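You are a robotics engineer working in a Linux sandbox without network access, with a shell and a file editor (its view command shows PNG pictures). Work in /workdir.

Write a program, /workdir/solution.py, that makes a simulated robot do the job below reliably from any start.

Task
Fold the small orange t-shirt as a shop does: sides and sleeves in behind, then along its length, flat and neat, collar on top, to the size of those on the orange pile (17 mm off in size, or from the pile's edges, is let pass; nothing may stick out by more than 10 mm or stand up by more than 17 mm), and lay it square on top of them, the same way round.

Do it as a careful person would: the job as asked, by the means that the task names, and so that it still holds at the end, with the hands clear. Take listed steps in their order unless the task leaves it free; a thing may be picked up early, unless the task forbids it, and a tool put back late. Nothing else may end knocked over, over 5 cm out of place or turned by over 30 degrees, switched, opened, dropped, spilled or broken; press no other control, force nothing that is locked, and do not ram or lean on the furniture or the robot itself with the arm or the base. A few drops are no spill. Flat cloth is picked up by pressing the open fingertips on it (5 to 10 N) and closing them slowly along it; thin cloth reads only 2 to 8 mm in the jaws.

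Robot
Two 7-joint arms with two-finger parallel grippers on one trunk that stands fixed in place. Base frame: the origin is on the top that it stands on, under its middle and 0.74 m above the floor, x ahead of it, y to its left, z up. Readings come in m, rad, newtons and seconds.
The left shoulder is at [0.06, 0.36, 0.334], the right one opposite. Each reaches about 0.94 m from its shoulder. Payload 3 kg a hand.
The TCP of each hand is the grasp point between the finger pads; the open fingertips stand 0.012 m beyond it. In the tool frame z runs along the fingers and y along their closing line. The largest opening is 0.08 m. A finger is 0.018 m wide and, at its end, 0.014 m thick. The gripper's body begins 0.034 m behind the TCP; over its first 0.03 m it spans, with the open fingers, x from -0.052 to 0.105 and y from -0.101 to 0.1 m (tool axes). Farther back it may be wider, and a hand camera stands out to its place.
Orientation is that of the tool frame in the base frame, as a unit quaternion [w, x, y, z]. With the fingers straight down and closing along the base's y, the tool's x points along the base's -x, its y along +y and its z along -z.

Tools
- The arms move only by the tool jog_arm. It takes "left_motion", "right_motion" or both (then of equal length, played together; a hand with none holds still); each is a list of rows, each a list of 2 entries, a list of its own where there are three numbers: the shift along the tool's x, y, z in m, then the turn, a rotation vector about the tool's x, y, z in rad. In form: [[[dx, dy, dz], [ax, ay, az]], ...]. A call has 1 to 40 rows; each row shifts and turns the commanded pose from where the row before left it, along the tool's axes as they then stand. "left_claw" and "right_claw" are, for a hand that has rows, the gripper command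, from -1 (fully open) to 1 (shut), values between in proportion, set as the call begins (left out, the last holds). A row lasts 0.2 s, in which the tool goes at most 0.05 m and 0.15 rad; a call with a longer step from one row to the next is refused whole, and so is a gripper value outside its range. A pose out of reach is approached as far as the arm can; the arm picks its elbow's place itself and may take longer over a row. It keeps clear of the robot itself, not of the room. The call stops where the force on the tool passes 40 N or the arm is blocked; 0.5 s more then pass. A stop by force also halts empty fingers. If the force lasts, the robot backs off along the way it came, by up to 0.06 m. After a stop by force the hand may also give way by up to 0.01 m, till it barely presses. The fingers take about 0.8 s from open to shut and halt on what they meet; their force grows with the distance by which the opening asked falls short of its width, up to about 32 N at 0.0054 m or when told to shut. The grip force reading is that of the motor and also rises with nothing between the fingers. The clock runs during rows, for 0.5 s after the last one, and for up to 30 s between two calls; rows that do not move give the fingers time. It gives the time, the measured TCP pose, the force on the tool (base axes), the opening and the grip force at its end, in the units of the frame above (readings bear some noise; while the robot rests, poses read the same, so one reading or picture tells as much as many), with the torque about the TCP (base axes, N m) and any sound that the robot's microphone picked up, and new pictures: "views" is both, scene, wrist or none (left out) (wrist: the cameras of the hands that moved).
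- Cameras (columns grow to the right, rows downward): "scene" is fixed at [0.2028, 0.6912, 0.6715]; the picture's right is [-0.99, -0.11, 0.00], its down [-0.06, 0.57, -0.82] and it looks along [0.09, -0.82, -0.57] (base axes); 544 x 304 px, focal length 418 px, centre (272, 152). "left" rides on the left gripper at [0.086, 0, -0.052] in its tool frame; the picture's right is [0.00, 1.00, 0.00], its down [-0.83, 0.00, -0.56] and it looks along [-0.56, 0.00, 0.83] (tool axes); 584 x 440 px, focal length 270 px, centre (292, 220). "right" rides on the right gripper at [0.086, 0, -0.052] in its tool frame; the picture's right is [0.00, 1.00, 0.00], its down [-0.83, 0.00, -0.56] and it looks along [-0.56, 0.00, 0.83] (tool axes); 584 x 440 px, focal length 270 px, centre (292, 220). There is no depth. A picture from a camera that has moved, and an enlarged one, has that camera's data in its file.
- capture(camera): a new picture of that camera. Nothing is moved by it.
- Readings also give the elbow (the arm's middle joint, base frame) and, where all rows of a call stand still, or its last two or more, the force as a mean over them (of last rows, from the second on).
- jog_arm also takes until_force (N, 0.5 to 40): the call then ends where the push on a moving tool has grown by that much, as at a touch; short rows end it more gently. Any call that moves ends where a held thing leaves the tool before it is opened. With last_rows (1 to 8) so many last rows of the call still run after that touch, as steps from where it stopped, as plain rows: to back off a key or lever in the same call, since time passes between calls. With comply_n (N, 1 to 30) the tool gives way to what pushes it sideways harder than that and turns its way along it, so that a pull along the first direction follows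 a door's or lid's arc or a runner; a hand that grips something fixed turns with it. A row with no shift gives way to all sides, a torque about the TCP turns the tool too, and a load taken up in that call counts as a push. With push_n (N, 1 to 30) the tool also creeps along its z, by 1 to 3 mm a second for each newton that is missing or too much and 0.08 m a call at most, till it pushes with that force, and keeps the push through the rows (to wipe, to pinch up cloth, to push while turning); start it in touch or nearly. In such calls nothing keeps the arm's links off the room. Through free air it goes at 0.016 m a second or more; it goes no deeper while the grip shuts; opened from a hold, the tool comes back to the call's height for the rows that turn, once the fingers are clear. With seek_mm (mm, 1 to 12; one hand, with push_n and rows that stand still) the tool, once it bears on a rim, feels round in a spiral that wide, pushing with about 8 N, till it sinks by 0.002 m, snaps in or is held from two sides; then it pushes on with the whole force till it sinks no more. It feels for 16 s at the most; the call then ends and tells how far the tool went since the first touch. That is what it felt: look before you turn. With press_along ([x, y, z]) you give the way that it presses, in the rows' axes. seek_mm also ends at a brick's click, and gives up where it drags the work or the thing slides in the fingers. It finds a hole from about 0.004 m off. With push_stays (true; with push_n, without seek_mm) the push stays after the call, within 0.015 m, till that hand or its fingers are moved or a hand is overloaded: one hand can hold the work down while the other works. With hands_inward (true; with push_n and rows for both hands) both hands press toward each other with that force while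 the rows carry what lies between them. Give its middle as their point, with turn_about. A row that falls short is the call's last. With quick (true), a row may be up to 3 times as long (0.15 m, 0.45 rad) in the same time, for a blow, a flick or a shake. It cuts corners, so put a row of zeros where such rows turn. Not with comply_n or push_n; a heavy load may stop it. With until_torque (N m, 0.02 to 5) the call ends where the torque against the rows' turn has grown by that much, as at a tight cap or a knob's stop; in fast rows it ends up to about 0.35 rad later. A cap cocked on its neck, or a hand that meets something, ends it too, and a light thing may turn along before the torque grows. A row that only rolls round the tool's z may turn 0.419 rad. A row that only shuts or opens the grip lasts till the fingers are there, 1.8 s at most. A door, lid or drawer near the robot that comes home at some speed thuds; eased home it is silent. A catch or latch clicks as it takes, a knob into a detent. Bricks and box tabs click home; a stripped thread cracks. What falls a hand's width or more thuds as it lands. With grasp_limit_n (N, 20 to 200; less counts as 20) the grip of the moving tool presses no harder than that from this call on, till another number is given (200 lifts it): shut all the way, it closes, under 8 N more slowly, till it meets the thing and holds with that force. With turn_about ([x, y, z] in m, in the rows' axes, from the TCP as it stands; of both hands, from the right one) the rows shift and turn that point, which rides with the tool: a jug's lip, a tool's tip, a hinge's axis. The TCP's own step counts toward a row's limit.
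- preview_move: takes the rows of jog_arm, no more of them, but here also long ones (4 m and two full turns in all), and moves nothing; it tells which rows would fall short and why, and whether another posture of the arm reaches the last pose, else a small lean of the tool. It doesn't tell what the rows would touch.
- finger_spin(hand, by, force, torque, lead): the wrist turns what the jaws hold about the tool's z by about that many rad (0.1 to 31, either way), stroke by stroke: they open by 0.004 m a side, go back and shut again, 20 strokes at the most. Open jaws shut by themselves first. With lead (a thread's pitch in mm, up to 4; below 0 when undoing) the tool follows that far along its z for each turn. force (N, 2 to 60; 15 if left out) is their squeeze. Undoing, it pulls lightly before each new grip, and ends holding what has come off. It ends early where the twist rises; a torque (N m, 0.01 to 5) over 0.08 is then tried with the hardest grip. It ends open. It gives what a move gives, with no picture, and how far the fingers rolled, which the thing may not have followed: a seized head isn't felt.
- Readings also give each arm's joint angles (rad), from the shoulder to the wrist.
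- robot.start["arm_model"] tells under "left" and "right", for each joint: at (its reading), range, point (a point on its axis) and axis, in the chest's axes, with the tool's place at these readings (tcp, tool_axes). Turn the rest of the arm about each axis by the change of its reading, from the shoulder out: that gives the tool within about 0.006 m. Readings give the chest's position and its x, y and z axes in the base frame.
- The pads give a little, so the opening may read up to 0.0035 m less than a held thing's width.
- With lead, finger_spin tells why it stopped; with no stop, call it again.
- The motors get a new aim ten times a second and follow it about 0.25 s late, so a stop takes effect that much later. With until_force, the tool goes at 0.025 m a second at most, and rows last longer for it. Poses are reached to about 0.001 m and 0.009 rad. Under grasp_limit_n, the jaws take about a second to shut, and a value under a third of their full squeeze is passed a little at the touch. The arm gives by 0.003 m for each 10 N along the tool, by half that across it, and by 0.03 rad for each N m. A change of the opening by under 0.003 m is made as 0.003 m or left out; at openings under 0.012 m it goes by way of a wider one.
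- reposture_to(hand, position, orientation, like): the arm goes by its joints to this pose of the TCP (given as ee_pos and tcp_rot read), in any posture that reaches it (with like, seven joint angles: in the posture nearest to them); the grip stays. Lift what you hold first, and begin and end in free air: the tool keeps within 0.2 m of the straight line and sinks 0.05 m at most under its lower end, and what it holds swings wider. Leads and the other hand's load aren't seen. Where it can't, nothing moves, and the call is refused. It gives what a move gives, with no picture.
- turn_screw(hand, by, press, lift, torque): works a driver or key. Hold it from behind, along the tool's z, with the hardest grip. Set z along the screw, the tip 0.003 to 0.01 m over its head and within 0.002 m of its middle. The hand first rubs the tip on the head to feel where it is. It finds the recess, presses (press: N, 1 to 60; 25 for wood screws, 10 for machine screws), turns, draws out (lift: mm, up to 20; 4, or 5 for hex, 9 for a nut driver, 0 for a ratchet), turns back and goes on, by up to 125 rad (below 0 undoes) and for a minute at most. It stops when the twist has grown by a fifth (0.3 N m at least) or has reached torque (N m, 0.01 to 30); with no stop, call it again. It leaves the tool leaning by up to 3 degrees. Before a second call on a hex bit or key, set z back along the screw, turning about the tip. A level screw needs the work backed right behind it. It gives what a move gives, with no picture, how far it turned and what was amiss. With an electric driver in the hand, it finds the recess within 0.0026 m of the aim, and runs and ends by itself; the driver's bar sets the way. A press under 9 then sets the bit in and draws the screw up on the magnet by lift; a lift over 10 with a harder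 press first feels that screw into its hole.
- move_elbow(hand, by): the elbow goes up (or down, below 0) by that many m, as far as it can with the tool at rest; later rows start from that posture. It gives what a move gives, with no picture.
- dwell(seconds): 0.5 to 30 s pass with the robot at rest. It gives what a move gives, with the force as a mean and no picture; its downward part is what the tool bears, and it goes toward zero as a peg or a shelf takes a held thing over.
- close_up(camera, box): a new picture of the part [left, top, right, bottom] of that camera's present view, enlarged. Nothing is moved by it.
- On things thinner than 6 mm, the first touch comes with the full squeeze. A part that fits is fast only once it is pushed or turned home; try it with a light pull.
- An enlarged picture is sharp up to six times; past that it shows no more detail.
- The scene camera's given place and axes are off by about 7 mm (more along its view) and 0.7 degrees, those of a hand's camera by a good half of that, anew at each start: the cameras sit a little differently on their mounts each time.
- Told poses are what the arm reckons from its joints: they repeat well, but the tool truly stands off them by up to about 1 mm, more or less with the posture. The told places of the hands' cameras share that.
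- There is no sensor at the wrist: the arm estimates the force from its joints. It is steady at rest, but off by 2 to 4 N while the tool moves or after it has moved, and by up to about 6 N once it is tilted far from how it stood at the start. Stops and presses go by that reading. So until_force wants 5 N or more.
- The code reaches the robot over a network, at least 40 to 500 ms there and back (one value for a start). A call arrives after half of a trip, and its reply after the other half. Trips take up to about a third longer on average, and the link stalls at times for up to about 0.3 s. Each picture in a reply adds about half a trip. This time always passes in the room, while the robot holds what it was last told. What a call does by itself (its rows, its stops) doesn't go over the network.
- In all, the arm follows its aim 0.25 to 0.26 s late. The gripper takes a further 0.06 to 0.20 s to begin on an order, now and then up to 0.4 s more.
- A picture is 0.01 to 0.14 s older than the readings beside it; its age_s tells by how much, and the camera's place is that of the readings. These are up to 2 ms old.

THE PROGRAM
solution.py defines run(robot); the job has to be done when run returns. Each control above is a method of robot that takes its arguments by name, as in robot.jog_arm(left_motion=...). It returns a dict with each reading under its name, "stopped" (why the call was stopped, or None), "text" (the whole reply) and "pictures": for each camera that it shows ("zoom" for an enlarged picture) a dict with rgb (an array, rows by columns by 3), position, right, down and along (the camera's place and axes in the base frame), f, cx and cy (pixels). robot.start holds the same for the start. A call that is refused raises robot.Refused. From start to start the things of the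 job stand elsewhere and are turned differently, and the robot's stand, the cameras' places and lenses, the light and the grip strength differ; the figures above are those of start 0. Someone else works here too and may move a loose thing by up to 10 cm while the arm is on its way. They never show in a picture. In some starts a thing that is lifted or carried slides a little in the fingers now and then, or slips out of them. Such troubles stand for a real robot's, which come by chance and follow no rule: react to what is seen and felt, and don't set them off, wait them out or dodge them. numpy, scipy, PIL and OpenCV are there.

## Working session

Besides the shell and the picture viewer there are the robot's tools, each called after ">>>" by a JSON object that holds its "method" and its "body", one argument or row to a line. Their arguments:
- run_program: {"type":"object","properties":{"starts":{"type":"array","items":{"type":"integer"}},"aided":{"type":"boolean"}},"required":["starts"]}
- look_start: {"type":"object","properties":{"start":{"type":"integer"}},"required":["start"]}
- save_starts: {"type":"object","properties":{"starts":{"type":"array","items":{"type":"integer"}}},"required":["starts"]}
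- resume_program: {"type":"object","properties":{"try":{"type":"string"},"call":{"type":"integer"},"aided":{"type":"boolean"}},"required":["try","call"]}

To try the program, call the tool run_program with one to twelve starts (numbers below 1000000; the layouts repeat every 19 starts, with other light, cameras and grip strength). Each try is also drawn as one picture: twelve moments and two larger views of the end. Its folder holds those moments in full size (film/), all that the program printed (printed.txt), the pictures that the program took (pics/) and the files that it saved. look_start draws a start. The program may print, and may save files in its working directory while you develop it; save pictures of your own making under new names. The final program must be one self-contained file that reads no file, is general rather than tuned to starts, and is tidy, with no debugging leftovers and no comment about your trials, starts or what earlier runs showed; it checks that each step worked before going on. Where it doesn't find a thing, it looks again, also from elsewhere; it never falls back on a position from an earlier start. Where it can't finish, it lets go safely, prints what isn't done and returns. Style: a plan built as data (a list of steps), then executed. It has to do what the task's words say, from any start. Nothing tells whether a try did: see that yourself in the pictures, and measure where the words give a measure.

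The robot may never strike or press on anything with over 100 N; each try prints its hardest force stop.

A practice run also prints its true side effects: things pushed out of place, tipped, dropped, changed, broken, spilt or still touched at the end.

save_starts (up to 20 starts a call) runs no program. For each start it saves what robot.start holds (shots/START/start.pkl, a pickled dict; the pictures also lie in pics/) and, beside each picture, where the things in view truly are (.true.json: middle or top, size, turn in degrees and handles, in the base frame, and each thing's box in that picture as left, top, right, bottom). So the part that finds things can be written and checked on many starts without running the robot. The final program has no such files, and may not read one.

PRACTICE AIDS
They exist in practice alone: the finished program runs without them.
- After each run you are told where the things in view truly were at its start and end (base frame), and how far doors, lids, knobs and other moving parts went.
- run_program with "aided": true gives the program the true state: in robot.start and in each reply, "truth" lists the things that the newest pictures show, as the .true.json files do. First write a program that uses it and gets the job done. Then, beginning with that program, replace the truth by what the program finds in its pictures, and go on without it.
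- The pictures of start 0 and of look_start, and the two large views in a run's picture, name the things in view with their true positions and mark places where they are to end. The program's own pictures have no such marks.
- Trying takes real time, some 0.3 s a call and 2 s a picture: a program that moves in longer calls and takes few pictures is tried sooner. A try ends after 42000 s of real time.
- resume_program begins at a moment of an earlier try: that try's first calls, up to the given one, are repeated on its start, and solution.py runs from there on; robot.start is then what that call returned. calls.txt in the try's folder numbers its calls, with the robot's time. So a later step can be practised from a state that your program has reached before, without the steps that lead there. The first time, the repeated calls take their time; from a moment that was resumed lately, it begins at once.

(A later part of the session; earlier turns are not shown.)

View /tmp/v.png

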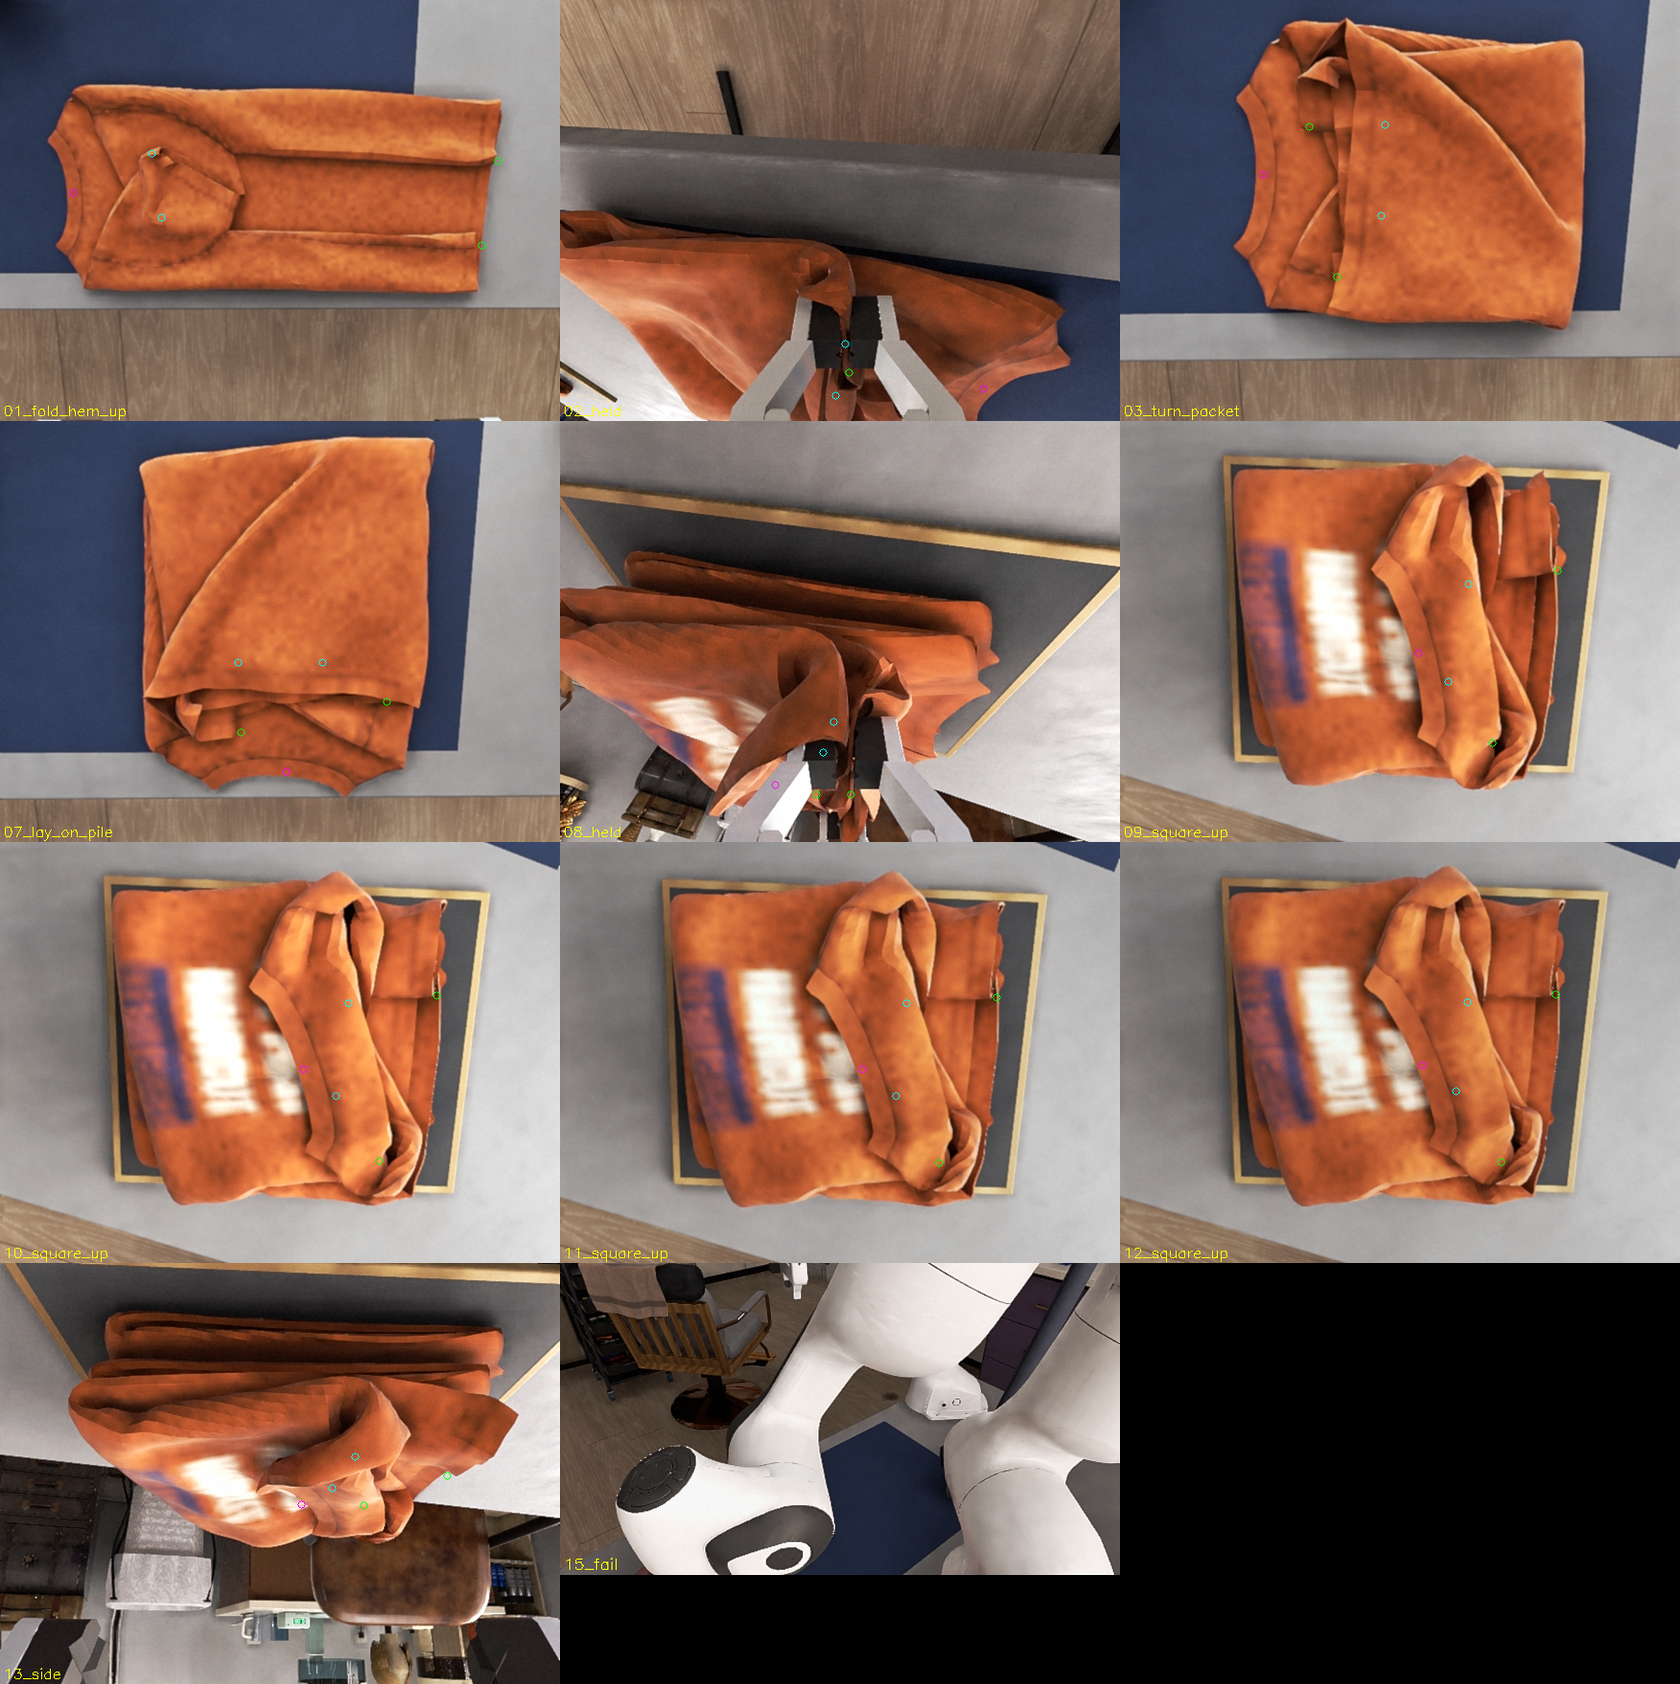

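```bash
cd /workdir; wc -l src/*; cat src/a_core.py
```

```text
  318 src/a_core.py
  241 src/b_vision.py
  539 src/c_job.py
    2 src/mk.sh
    7 src/t_batch.py
   12 src/t_fl.py
   19 src/t_hang.py
   25 src/t_late.py
   24 src/t_lay.py
   23 src/t_probe.py
   32 src/t_reach.py
   31 src/t_shake.py
    3 src/t_stop.py
   87 src/x1.py
  110 src/x2.py
   88 src/z_hook.py
 1561 total
"""Fold a t-shirt as a shop does and lay it on the pile of folded ones.

Positions are in the table frame: the base frame turned so that x runs along the working
mat, away from the robot, and y across it, away from the table's open edge. Lengths are in
metres and angles in degrees. The job is the list PLAN at the end of the file.
"""
from collections import namedtuple

import cv2
import numpy as np
from scipy import ndimage
from scipy.spatial.transform import Rotation
from scipy.stats import theilslopes

LEFT, RIGHT = "left", "right"
HANDS = (LEFT, RIGHT)
UP = np.array([0.0, 0.0, 1.0])
STILL = [[0.0, 0.0, 0.0], [0.0, 0.0, 0.0]]


class Setback(Exception):
    """A step did not work."""


# ---------------------------------------------------------------- geometry

def point(x, y, z=0.0):
    return np.array([x, y, z], float)


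def level(p, z=0.0):
    return point(p[0], p[1], z)


def span(v):
    return float(np.hypot(v[0], v[1]))


def heading(angle):
    return point(np.cos(np.radians(angle)), np.sin(np.radians(angle)))


def bearing(v):
    return float(np.degrees(np.arctan2(v[1], v[0])))


def wrap(angle, period=360.0):
    return (angle + period / 2) % period - period / 2


def turn(axis, angle):
    return Rotation.from_rotvec(np.radians(angle) * np.asarray(axis, float)).as_matrix()


def facing(yaw, pitch=0.0):
    """Fingers down, closing across `yaw`; with `pitch` they point forward along it."""
    return turn(UP, yaw) @ turn((0, -1, 0), pitch) @ np.diag([-1.0, 1.0, -1.0])


def leaning(rotation, toward, angle):
    """The same hand with its wrist tipped toward a horizontal direction."""
    return turn(np.cross(UP, toward), angle) @ rotation


def yaw_of(rotation):
    return bearing(rotation[:, 1]) - 90.0


def closing_yaw(direction, near):
    """Of the two yaws that close the fingers along a direction, the one next to `near`."""
    return near + wrap(bearing(direction) - 90 - near, 180)


class Frame:
    """A place on the table with a direction `along` and one `across`, to its right."""

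    def __init__(self, origin, angle):
        self.origin, self.angle = level(origin), angle
        self.along, self.across = heading(angle), heading(angle - 90)

    def at(self, along, across, z=0.0):
        return self.origin + along * self.along + across * self.across + z * UP

    def local(self, points):
        offset = np.asarray(points)[..., :2] - self.origin[:2]
        return offset @ self.along[:2], offset @ self.across[:2]

    def turned(self, angle):
        return Frame(self.origin, self.angle + angle)

    def toward(self, other, part):
        """A frame part of the way to another."""
        return Frame(self.origin + part * (other.origin - self.origin),
                     self.angle + part * wrap(other.angle - self.angle))


def abreast(frame, along, z, half, roll=0.0, lean=0.0):
    """Both hands side by side, `half` off a frame's axis, closing along it, wrists leaning apart."""
    return {hand: (frame.at(along, side * half, z),
                   leaning(facing(frame.angle + 90 * side, lean), frame.along, roll))
            for hand, side in zip(HANDS, (1, -1))}


# ---------------------------------------------------------------- the arms

class Arm:
    """Kinematics of one arm in the base frame, to choose postures with the elbow up."""

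    def __init__(self, model, chest):
        self.rest = np.array(model["at"])
        self.low, self.high = np.array(model["range"]).T
        self.points = np.array(model["point"]) + chest
        self.axes = np.array(model["axis"], float)
        self.axes /= np.linalg.norm(self.axes, axis=1)[:, None]
        self.tcp = np.array(model["tcp"]) + chest
        self.tool = Rotation.from_matrix(np.array(model["tool_axes"]).T).as_matrix()
        self.shoulder = self.points[0]

    def forward(self, joints):
        turns = Rotation.from_rotvec(self.axes * (joints - self.rest)[:, None]).as_matrix()
        rotation, shift, points, axes = np.eye(3), np.zeros(3), [], []
        for step, pivot, axis in zip(turns, self.points, self.axes):
            points.append(rotation @ pivot + shift)
            axes.append(rotation @ axis)
            shift = shift + rotation @ (pivot - step @ pivot)
            rotation = rotation @ step
        return rotation @ self.tcp + shift, rotation @ self.tool, np.array(points), np.array(axes)

    def posture(self, position, rotation):
        """Joint angles for a pose with the upper arm untwisted, or None where it is out of reach."""
        azimuth = np.radians(bearing(position - self.shoulder))
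        free = [0, 1, 3, 4, 5, 6]
        for wrist in (-0.8, -2.6, 1.0):
            joints = np.array([-azimuth, 0.2, 0.0, 2.2, 0.0, 0.6, wrist])
            for _ in range(60):
                tcp, tool, points, axes = self.forward(joints)
                error = np.r_[position - tcp, Rotation.from_matrix(rotation @ tool.T).as_rotvec()]
                if np.abs(error).max() < 5e-4:
                    return joints
                jacobian = np.vstack([np.cross(axes, tcp - points).T, axes.T])[:, free]
                step = jacobian.T @ np.linalg.solve(jacobian @ jacobian.T + 1e-5 * np.eye(6), error)
                joints[free] += step * 0.4 / max(np.abs(step).max(), 0.4)
                joints = np.clip(joints, self.low + 0.04, self.high - 0.04)
        return None


class Rig:
    """The robot, commanded in the table frame."""

    FINGERTIP = 0.012                    # beyond the TCP
    WRIST = 0.207                        # behind the TCP
    WRIST_REACH = (0.325, 0.76)          # from the shoulder
    CAMERA = point(0.086, 0.0, -0.052)   # in the tool frame
    CAMERA_PITCH = -23.0                 # keeps the fingers out of the middle of a top view

    def __init__(self, robot, table_angle):
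        self.robot, self.now = robot, dict(robot.start)
        self.axes = turn(UP, table_angle)
        self.holding = set()
        chest = np.array(self.now["chest position"])
        self.arms = {hand: Arm(self.now["arm_model"][hand], chest) for hand in HANDS}

    def call(self, tool, **arguments):
        try:
            reply = getattr(self.robot, tool)(**arguments)
        except self.robot.Refused as refusal:
            raise Setback(f"{tool} was refused: {refusal}") from refusal
        self.now.update(reply)
        return reply

    def position(self, hand):
        return self.axes.T @ np.array(self.now[hand + "_ee_pos"])

    def rotation(self, hand):
        return self.axes.T @ Rotation.from_quat(np.roll(self.now[hand + "_tcp_rot"], -1)).as_matrix()

    def shoulder(self, hand):
        return self.axes.T @ self.arms[hand].shoulder

    def reaches(self, hand, position, rotation):
        reach = np.linalg.norm(position - self.WRIST * rotation[:, 2] - self.shoulder(hand))
        return self.WRIST_REACH[0] <= reach <= self.WRIST_REACH[1]

    def within_reach(self, hand, position, rotation, axis=None):
        """The rotation, tipped as little as needed (about an axis) to keep the wrist in the arm's range."""
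        angles = range(-60, 40, 3) if axis is None else range(-36, 37, 3)
        if axis is None:
            axis = heading(bearing(position - self.shoulder(hand)) + 90)
        for angle in sorted(angles, key=abs):
            if self.reaches(hand, position, turn(axis, angle) @ rotation):
                return turn(axis, angle) @ rotation
        return rotation

    def rows(self, paths, step):
        """jog_arm rows that take the hands through their poses in time with each other."""
        legs = {}
        for hand, poses in paths.items():
            position, rotation = self.position(hand), self.rotation(hand)
            legs[hand] = []
            for goal, aim in poses:
                aim = rotation if aim is None else self.within_reach(hand, goal, aim)
                twist = Rotation.from_matrix(rotation.T @ aim).as_rotvec()
                legs[hand].append((rotation, goal - position, twist))
                position, rotation = goal, aim
        rows = {hand: [] for hand in paths}
        for together in zip(*legs.values()):
            count = 1 + int(max(max(np.linalg.norm(shift) / step, np.linalg.norm(twist) / 0.14)
                                for _, shift, twist in together))
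            for hand, (rotation, shift, twist) in zip(legs, together):
                for done in range(count):
                    tool = rotation @ Rotation.from_rotvec(twist * done / count).as_matrix()
                    rows[hand].append([(tool.T @ shift / count).tolist(), (twist / count).tolist()])
        return rows

    def move(self, paths, step=0.045, opening=None, rest=0, **touch):
        """Go through {hand: [(position, rotation or None), ...]}; True if ended by a touch."""
        rows = {hand: part + [STILL] * rest for hand, part in self.rows(paths, step).items()}
        claws = {} if opening is None else {hand + "_claw": 1 - opening / 0.04 for hand in paths}
        for first in range(0, len(next(iter(rows.values()))), 40):
            motions = {hand + "_motion": part[first:first + 40] for hand, part in rows.items()}
            stopped = self.call("jog_arm", **motions, **claws, **touch)["stopped"]
            self.check_grips()
            if stopped and touch:
                return True
            if stopped:
                raise Setback(f"the arm was stopped: {stopped}")
        for hand, poses in paths.items():
            if not touch and np.linalg.norm(self.position(hand) - poses[-1][0]) > 0.03:
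                raise Setback(f"the {hand} hand did not get to its place")
        return False

    def follow(self, stations, **options):
        """Go through [{hand: (position, rotation)}, ...]."""
        return self.move({hand: [poses[hand] for poses in stations] for hand in stations[0]}, **options)

    def shift(self, shifts, **options):
        """Move hands by a list of offsets from where they are, without turning them."""
        paths = {hand: [(self.position(hand) + offset, None) for offset in offsets]
                 for hand, offsets in shifts.items()}
        return self.move(paths, **options)

    def travel(self, hand, position, rotation):
        """Take an empty hand through free air to a pose, with the elbow up if there is a way."""
        rotation = self.within_reach(hand, position, rotation)
        place, tool = self.axes @ position, self.axes @ rotation
        joints = self.arms[hand].posture(place, tool)
        orientation = np.roll(Rotation.from_matrix(tool).as_quat(), 1)
        like = {} if joints is None else {"like": joints.tolist()}
        try:
            reply = self.call("reposture_to", hand=hand, position=place.tolist(),
                              orientation=orientation.tolist(), **like)
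        except Setback:
            self.move({hand: [(position, rotation)]})
            return
        if reply["stopped"]:
            raise Setback(f"the arm was stopped: {reply['stopped']}")

    def approach(self, poses):
        for hand, (position, rotation) in poses.items():
            self.travel(hand, position, rotation)

    def check_grips(self):
        lost = {hand for hand in self.holding if self.now[hand + "_grip_width"] < 0.0006}
        self.holding -= lost
        if lost:
            raise Setback(f"no cloth in the {' and '.join(sorted(lost))} hand")

    def press(self, hands, force, shut=False):
        """Push the fingertips down on what is just below them."""
        claws = {hand + "_claw": 1 for hand in hands if shut}
        self.call("jog_arm", **{hand + "_motion": [STILL] * 2 for hand in hands}, **claws, push_n=force)

    def stand_on(self, grips, opening):
        """Press open fingertips on the cloth at {hand: (place, rotation)}, both equally low."""
        above = {}
        for hand, (place, rotation) in grips.items():
            rotation = self.within_reach(hand, place, rotation, axis=rotation[:, 1])
            if not self.reaches(hand, place, rotation):
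                raise Setback(f"the {hand} hand can't get to the cloth")
            above[hand] = [(place + 0.07 * UP, rotation)]
        self.move(above, opening=opening)
        self.move({hand: [(place + 0.019 * UP, None)] for hand, (place, _) in grips.items()}, step=0.02)
        self.press(grips, 6)

    def grip(self, hands, force=6):
        self.press(hands, force, shut=True)
        self.holding |= set(hands)
        self.check_grips()

    def pinch(self, grips, opening=0.04):
        self.stand_on(grips, opening)
        self.grip(grips)

    def pinch_corner(self, hand, tip, way, yaw):
        """Pinch a corner that points along `way`; on thick cloth, tip the outer finger down."""
        self.stand_on({hand: (tip - 0.007 * way, facing(closing_yaw(way, yaw)))}, 0.036)
        if self.position(hand)[2] > 0.018:
            place = self.position(hand) + 0.003 * way + 0.002 * UP
            self.move({hand: [(place, leaning(self.rotation(hand), way, 10))]})
            self.press([hand], 8)
        self.grip([hand], 8)

    def release(self, ways, opening=0.026):
        """Open a little, slip off the cloth's edge by {hand: offset} and rise, opening fully."""
        self.holding -= set(ways)
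        self.shift({hand: [0 * UP] for hand in ways}, opening=opening, rest=1)
        self.shift({hand: [way, way + 0.06 * UP] for hand, way in ways.items()}, step=0.03)
        self.shift({hand: [0.07 * UP] for hand in ways}, opening=0.08)

    def look(self, hand, centre, half, height, yaw, slant=0.0):
        """A picture of `half` to either side of `centre`, from `height` and `slant` off the vertical."""
        rotation = facing(yaw, self.CAMERA_PITCH + slant)
        camera = level(centre, height) - height * np.tan(np.radians(slant)) * heading(yaw)
        self.travel(hand, camera - rotation @ self.CAMERA, rotation)
        wide = min(270 * half / height, 292)
        high = min(0.85 * wide, 168)
        box = [int(292 - wide), int(168 - high), int(292 + wide), int(168 + high)]
        return Picture(self.call("close_up", camera=hand, box=box)["pictures"]["zoom"], self.axes)
```

```bash
cd /workdir; cat src/b_vision.py
```

```text
# ---------------------------------------------------------------- seeing

GRID = 0.002                 # of the top views
PILE_TOP = 0.048
PILE_RIM = 0.032             # height of the pile's outline
LAID_RIM = 0.060             # ... and of that of a shirt on it
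CUFF = 0.094                 # length of a sleeve's end

Pile = namedtuple("Pile", "frame length width picture")  # frame: its middle, toward the collars
Edge = namedtuple("Edge", "offset slope wobble")         # a straight side in a frame


def disc(radius):
    size = 2 * int(round(radius / GRID)) + 1
    return cv2.getStructuringElement(cv2.MORPH_ELLIPSE, (size, size))


def opened(mask, radius):
    return cv2.morphologyEx(mask.astype(np.uint8), cv2.MORPH_OPEN, disc(radius)) > 0


def closed(mask, radius):
    return cv2.morphologyEx(mask.astype(np.uint8), cv2.MORPH_CLOSE, disc(radius),
                            borderType=cv2.BORDER_CONSTANT, borderValue=0) > 0


def patches(mask, least_area):
    """The connected parts of a mask, the largest first."""
    labels, _ = ndimage.label(mask)
    areas = np.bincount(labels.ravel())[1:] * GRID ** 2
    return [labels == index + 1 for index in np.argsort(-areas) if areas[index] >= least_area]


class Picture:
    """A camera picture with its camera's place in the table frame."""

    def __init__(self, data, axes):
        self.rgb, self.focal, self.centre = data["rgb"], data["f"], np.array([data["cx"], data["cy"]])
        self.position = axes.T @ np.array(data["position"])
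        self.basis = axes.T @ np.array([data["right"], data["down"], data["along"]]).T

    def pixels(self, points):
        seen = (points - self.position) @ self.basis
        return self.centre + self.focal * seen[..., :2] / np.maximum(seen[..., 2:], 1e-3)


class TopView:
    """A picture redrawn to scale on a level plane, with its colours sorted."""

    def __init__(self, picture, z):
        x, y = np.meshgrid(np.arange(-0.15, 1.0, GRID), np.arange(-0.65, 0.2, GRID), indexing="ij")
        self.picture, self.z = picture, z
        self.points = np.stack([x, y, np.full_like(x, z)], -1)
        pixels = (picture.pixels(self.points) - 0.5).astype(np.float32)
        smooth = cv2.GaussianBlur(picture.rgb, (0, 0), 0.7)
        self.rgb = cv2.remap(smooth, pixels[..., 0], pixels[..., 1], cv2.INTER_LINEAR)
        self.seen = np.all((pixels >= 0) & (pixels <= np.array(picture.rgb.shape[1::-1]) - 1), -1)
        red, green, blue = np.moveaxis(self.rgb.astype(np.float32) + 3, -1, 0)
        self.blueness = (blue - red) / (blue + red)
        self.orange = self.seen & ((red - green) / (red + green) > 0.19) & (self.blueness < -0.34)
        self.lightness = green + blue

    def cloth(self):
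        """Orange cloth with its print, without specks."""
        return opened(ndimage.binary_fill_holes(self.orange), 0.004)

    def hidden_by(self, pile):
        """Where the pile appears in this view."""
        camera, mask = self.picture.position, np.zeros(self.seen.shape, np.uint8)
        corners = np.array([pile.frame.at(a * (pile.length / 2 + 0.012), b * (pile.width / 2 + 0.012), z)
                            for a in (-1, 1) for b in (-1, 1) for z in (0.006, PILE_TOP)])
        shown = camera + (corners - camera) * (self.z - camera[2]) / (corners[:, 2:] - camera[2])
        cells = ((shown - self.points[0, 0])[:, 1::-1] / GRID).astype(np.int32)
        return cv2.fillConvexPoly(mask, cv2.convexHull(cells), 1) > 0


class Shape:
    """The outline of the shirt in a top view."""

    def __init__(self, view, mask):
        self.view, self.mask = view, mask
        self.points = view.points[mask][:, :2]
        self.middle = level(self.points.mean(0))

    def tip(self, direction, allowed=None):
        """The outermost point toward a direction, and the way that the cloth points there."""
        points = self.points if allowed is None else self.points[allowed]
        reach = points @ direction[:2]
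        tip = points[reach > reach.max() - 0.003].mean(0)
        around = self.points[np.linalg.norm(self.points - tip, axis=1) < 0.05]
        return level(tip), heading(bearing(tip - around.mean(0)))

    def outline(self):
        """Points of the outline at even steps of GRID, counterclockwise."""
        contours = cv2.findContours(self.mask.astype(np.uint8), cv2.RETR_EXTERNAL, cv2.CHAIN_APPROX_NONE)[0]
        columns, rows = max(contours, key=len)[:, 0].T
        points = ndimage.gaussian_filter1d(self.view.points[rows, columns, :2], 1, axis=0, mode="wrap")
        run = np.cumsum(np.linalg.norm(points - np.roll(points, 1, 0), axis=1))
        return np.column_stack([np.interp(np.arange(0, run[-1], GRID), run, values, period=run[-1]) for values in points.T])

    def round_from(self, corner, distance):
        """The point of the outline a distance on from a corner, and the way out of the cloth there."""
        outline = self.outline()
        index = np.linalg.norm(outline - corner[:2], axis=1).argmin() + int(round(distance / GRID))
        before, here, after = outline[np.array([index - 9, index, index + 9]) % len(outline)]
        return level(here), heading(bearing(after - before) - 90)

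    def cuffs(self):
        """Sleeve ends, the clearest first: straight edges of a cuff's length between square corners.

        Each is given by its upper corner, which has less cloth around it, and the way that this points.
        """
        outline, found = self.outline(), []
        for first in range(len(outline)):
            for count in range(42, 55, 2):
                run = outline[np.arange(first - 8, first + count + 9) % len(outline)]
                edge = run[8:-8]
                before, along, after = bearing(edge[0] - run[0]), bearing(edge[-1] - edge[0]), bearing(run[-1] - edge[-1])
                turns = wrap(along - before), wrap(after - along)
                if min(turns) > 45:
                    bow = np.abs((edge - edge[0]) @ heading(along + 90)[:2]).max()
                    misfit = 8000 * bow + 1000 * max(abs(span(edge[-1] - edge[0]) - CUFF) - 0.006, 0)
                    found.append((min(turns) + min(max(turns), 95) - misfit, edge[0], edge[-1], along))
        cuffs = []
        for score, begin, end, along in sorted(found, key=lambda cuff: -cuff[0]):
            around = [np.linalg.norm(self.points - corner, axis=1) for corner in (begin, end)]
            upper = int((around[1] < 0.06).sum() < (around[0] < 0.06).sum())
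            way = heading(along + (-135, -45)[upper])
            tip = self.tip(way, around[upper] < 0.015)[0]
            if score > 100 and all(span(tip - other) > 0.11 for other, _ in cuffs):
                cuffs.append((tip, way))
        return cuffs

    def edge(self, frame, side, low, high):
        """The left (-1) or right (1) side between two distances along a frame."""
        along, across = frame.local(self.points)
        stations = np.arange(low, high, 0.005)
        slices = [across[np.abs(along - station) < 0.0025] for station in stations]
        if min(len(part) for part in slices) == 0:
            raise Setback("the shirt does not lie where it should")
        outermost = np.array([side * (side * part).max() for part in slices])
        slope, offset = theilslopes(outermost, stations, method="joint")[:2]
        return Edge(offset, slope, np.abs(outermost - offset - slope * stations).max())

    def ends(self, frame, half_width):
        """Where the cloth begins and ends along a frame, within a band around its axis."""
        along, across = frame.local(self.points)
        slices = [along[np.abs(across - station) < 0.0025]
                  for station in np.arange(-half_width, half_width, 0.005)]
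        if min(len(part) for part in slices) == 0:
            raise Setback("the shirt does not lie where it should")
        return (np.percentile([part.min() for part in slices], 35),
                np.percentile([part.max() for part in slices], 85))


def find_mat(picture):
    """The turn of the mat in the table frame, y of the table's open edge beside it, and x of its end."""
    view = TopView(picture, 0.0)
    lit = view.seen & (view.lightness > 30)
    blue = lit & (view.blueness > np.percentile(view.blueness[lit], 96) - 0.14)
    parts = patches(opened(blue, 0.008), 0.01)
    if not parts:
        raise Setback("the mat is not in view")
    points = view.points[np.any(parts, 0)][:, :2]
    angle = cv2.minAreaRect(points.astype(np.float32))[2]
    middle, rim = points[:, 0].mean(), points[:, 1].min()
    band = np.abs(view.points[:, 0, 0] - middle) < 0.1
    beyond = (view.points[0, :, 1] < rim - 0.012) & (view.points[0, :, 1] > rim - 0.08)
    profile = np.median(view.blueness[band][:, beyond], 0)
    drop = ndimage.gaussian_filter1d(profile, 1.5, order=1)
    bare = patches(opened(view.seen & (np.abs(view.blueness - profile[-6:].mean()) < 0.07), 0.008), 0.01)
    if not bare:
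        raise Setback("the table is not in view")
    end = np.percentile(view.points[bare[0]][:, 0], 99.7)
    return wrap(angle, 90), float(view.points[0, beyond, 1][np.argmax(drop)]), float(end)


def find_pile(picture):
    """The folded shirts: an orange rectangle with white print near its fold, or None."""
    view = TopView(picture, PILE_RIM)
    cloth = ndimage.binary_fill_holes(closed(view.orange, 0.006))
    best, most = None, 0.002
    for core in patches(opened(cloth, 0.045), 0.015):
        mask = opened(cloth & (cv2.dilate(core.astype(np.uint8), disc(0.05)) > 0), 0.008)
        mask = max(patches(mask, 0.0), key=lambda part: (part & core).sum())
        centre, size, angle = cv2.minAreaRect(view.points[mask][:, :2].astype(np.float32))
        white = mask & ~view.orange & (view.lightness > 1.6 * np.median(view.lightness[mask]))
        boxy = mask.sum() * GRID ** 2 > 0.76 * size[0] * size[1] and max(size) < 0.29
        if boxy and white.sum() * GRID ** 2 > most:
            frame = Frame(centre, angle if size[0] > size[1] else angle + 90)
            if frame.local(view.points[white])[0].mean() > 0:
                frame = Frame(centre, frame.angle + 180)
            best, most = Pile(frame, max(size), min(size), picture), white.sum() * GRID ** 2
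    return best


def find_shirt(picture, pile, near=None, z=0.006):
    """The loose shirt: the largest cloth beside the pile, or the one next to a place."""
    view = TopView(picture, z)
    cloth = view.cloth()
    if pile is not None:
        cloth &= ~view.hidden_by(pile)
    shapes = [Shape(view, part & cloth) for part in patches(closed(cloth, 0.018), 0.005)]
    shapes = [shape for shape in shapes if shape.middle[0] < 0.6 or pile is None]
    if not shapes:
        raise Setback("the shirt is not in view")
    if near is None:
        return shapes[0]
    return min(shapes, key=lambda shape: np.linalg.norm(shape.points - near[:2], axis=1).min())


def silhouette(picture, z, frame):
    """The cloth around a frame's origin as a square mask, rows along the frame and columns across."""
    view = TopView(picture, z)
    steps = np.arange(-100, 101) * GRID
    cells = (frame.at(steps[:, None, None], steps[None, :, None]) - view.points[0, 0]) / GRID
    cloth = ndimage.binary_fill_holes(closed(view.orange, 0.016))
    parts = patches(opened(ndimage.map_coordinates(cloth, [cells[..., 0], cells[..., 1]], order=0), 0.004), 0.015)
    if not parts:
        raise Setback("the pile is not in view")
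    return parts[0]


def find_laid(picture, pile):
    """The frame of the shirt on the pile, from where its outline passes the pile's."""
    frame = pile.frame
    shown = np.where(silhouette(picture, LAID_RIM, frame), 1.0, -1.0)
    shown[ndimage.binary_dilation(silhouette(pile.picture, LAID_RIM, frame))] = 0
    shown = cv2.GaussianBlur(shown.astype(np.float32), (0, 0), 0.005 / GRID)
    model = silhouette(pile.picture, PILE_RIM, frame).astype(np.float32)
    steps = np.arange(-25, 26) * GRID
    best = (-np.inf, frame)
    for angle in range(-20, 21):
        turned = ndimage.rotate(model, -angle, reshape=False, order=1)[25:-25, 25:-25]
        fit = cv2.matchTemplate(shown, turned, cv2.TM_CCORR) - 300 * np.hypot(steps[:, None], steps) - 0.5 * abs(angle)
        row, column = np.unravel_index(np.argmax(fit), fit.shape)
        if fit.max() > best[0]:
            best = (fit.max(), Frame(frame.at(steps[row], steps[column]), frame.angle + angle))
    return best[1]
```

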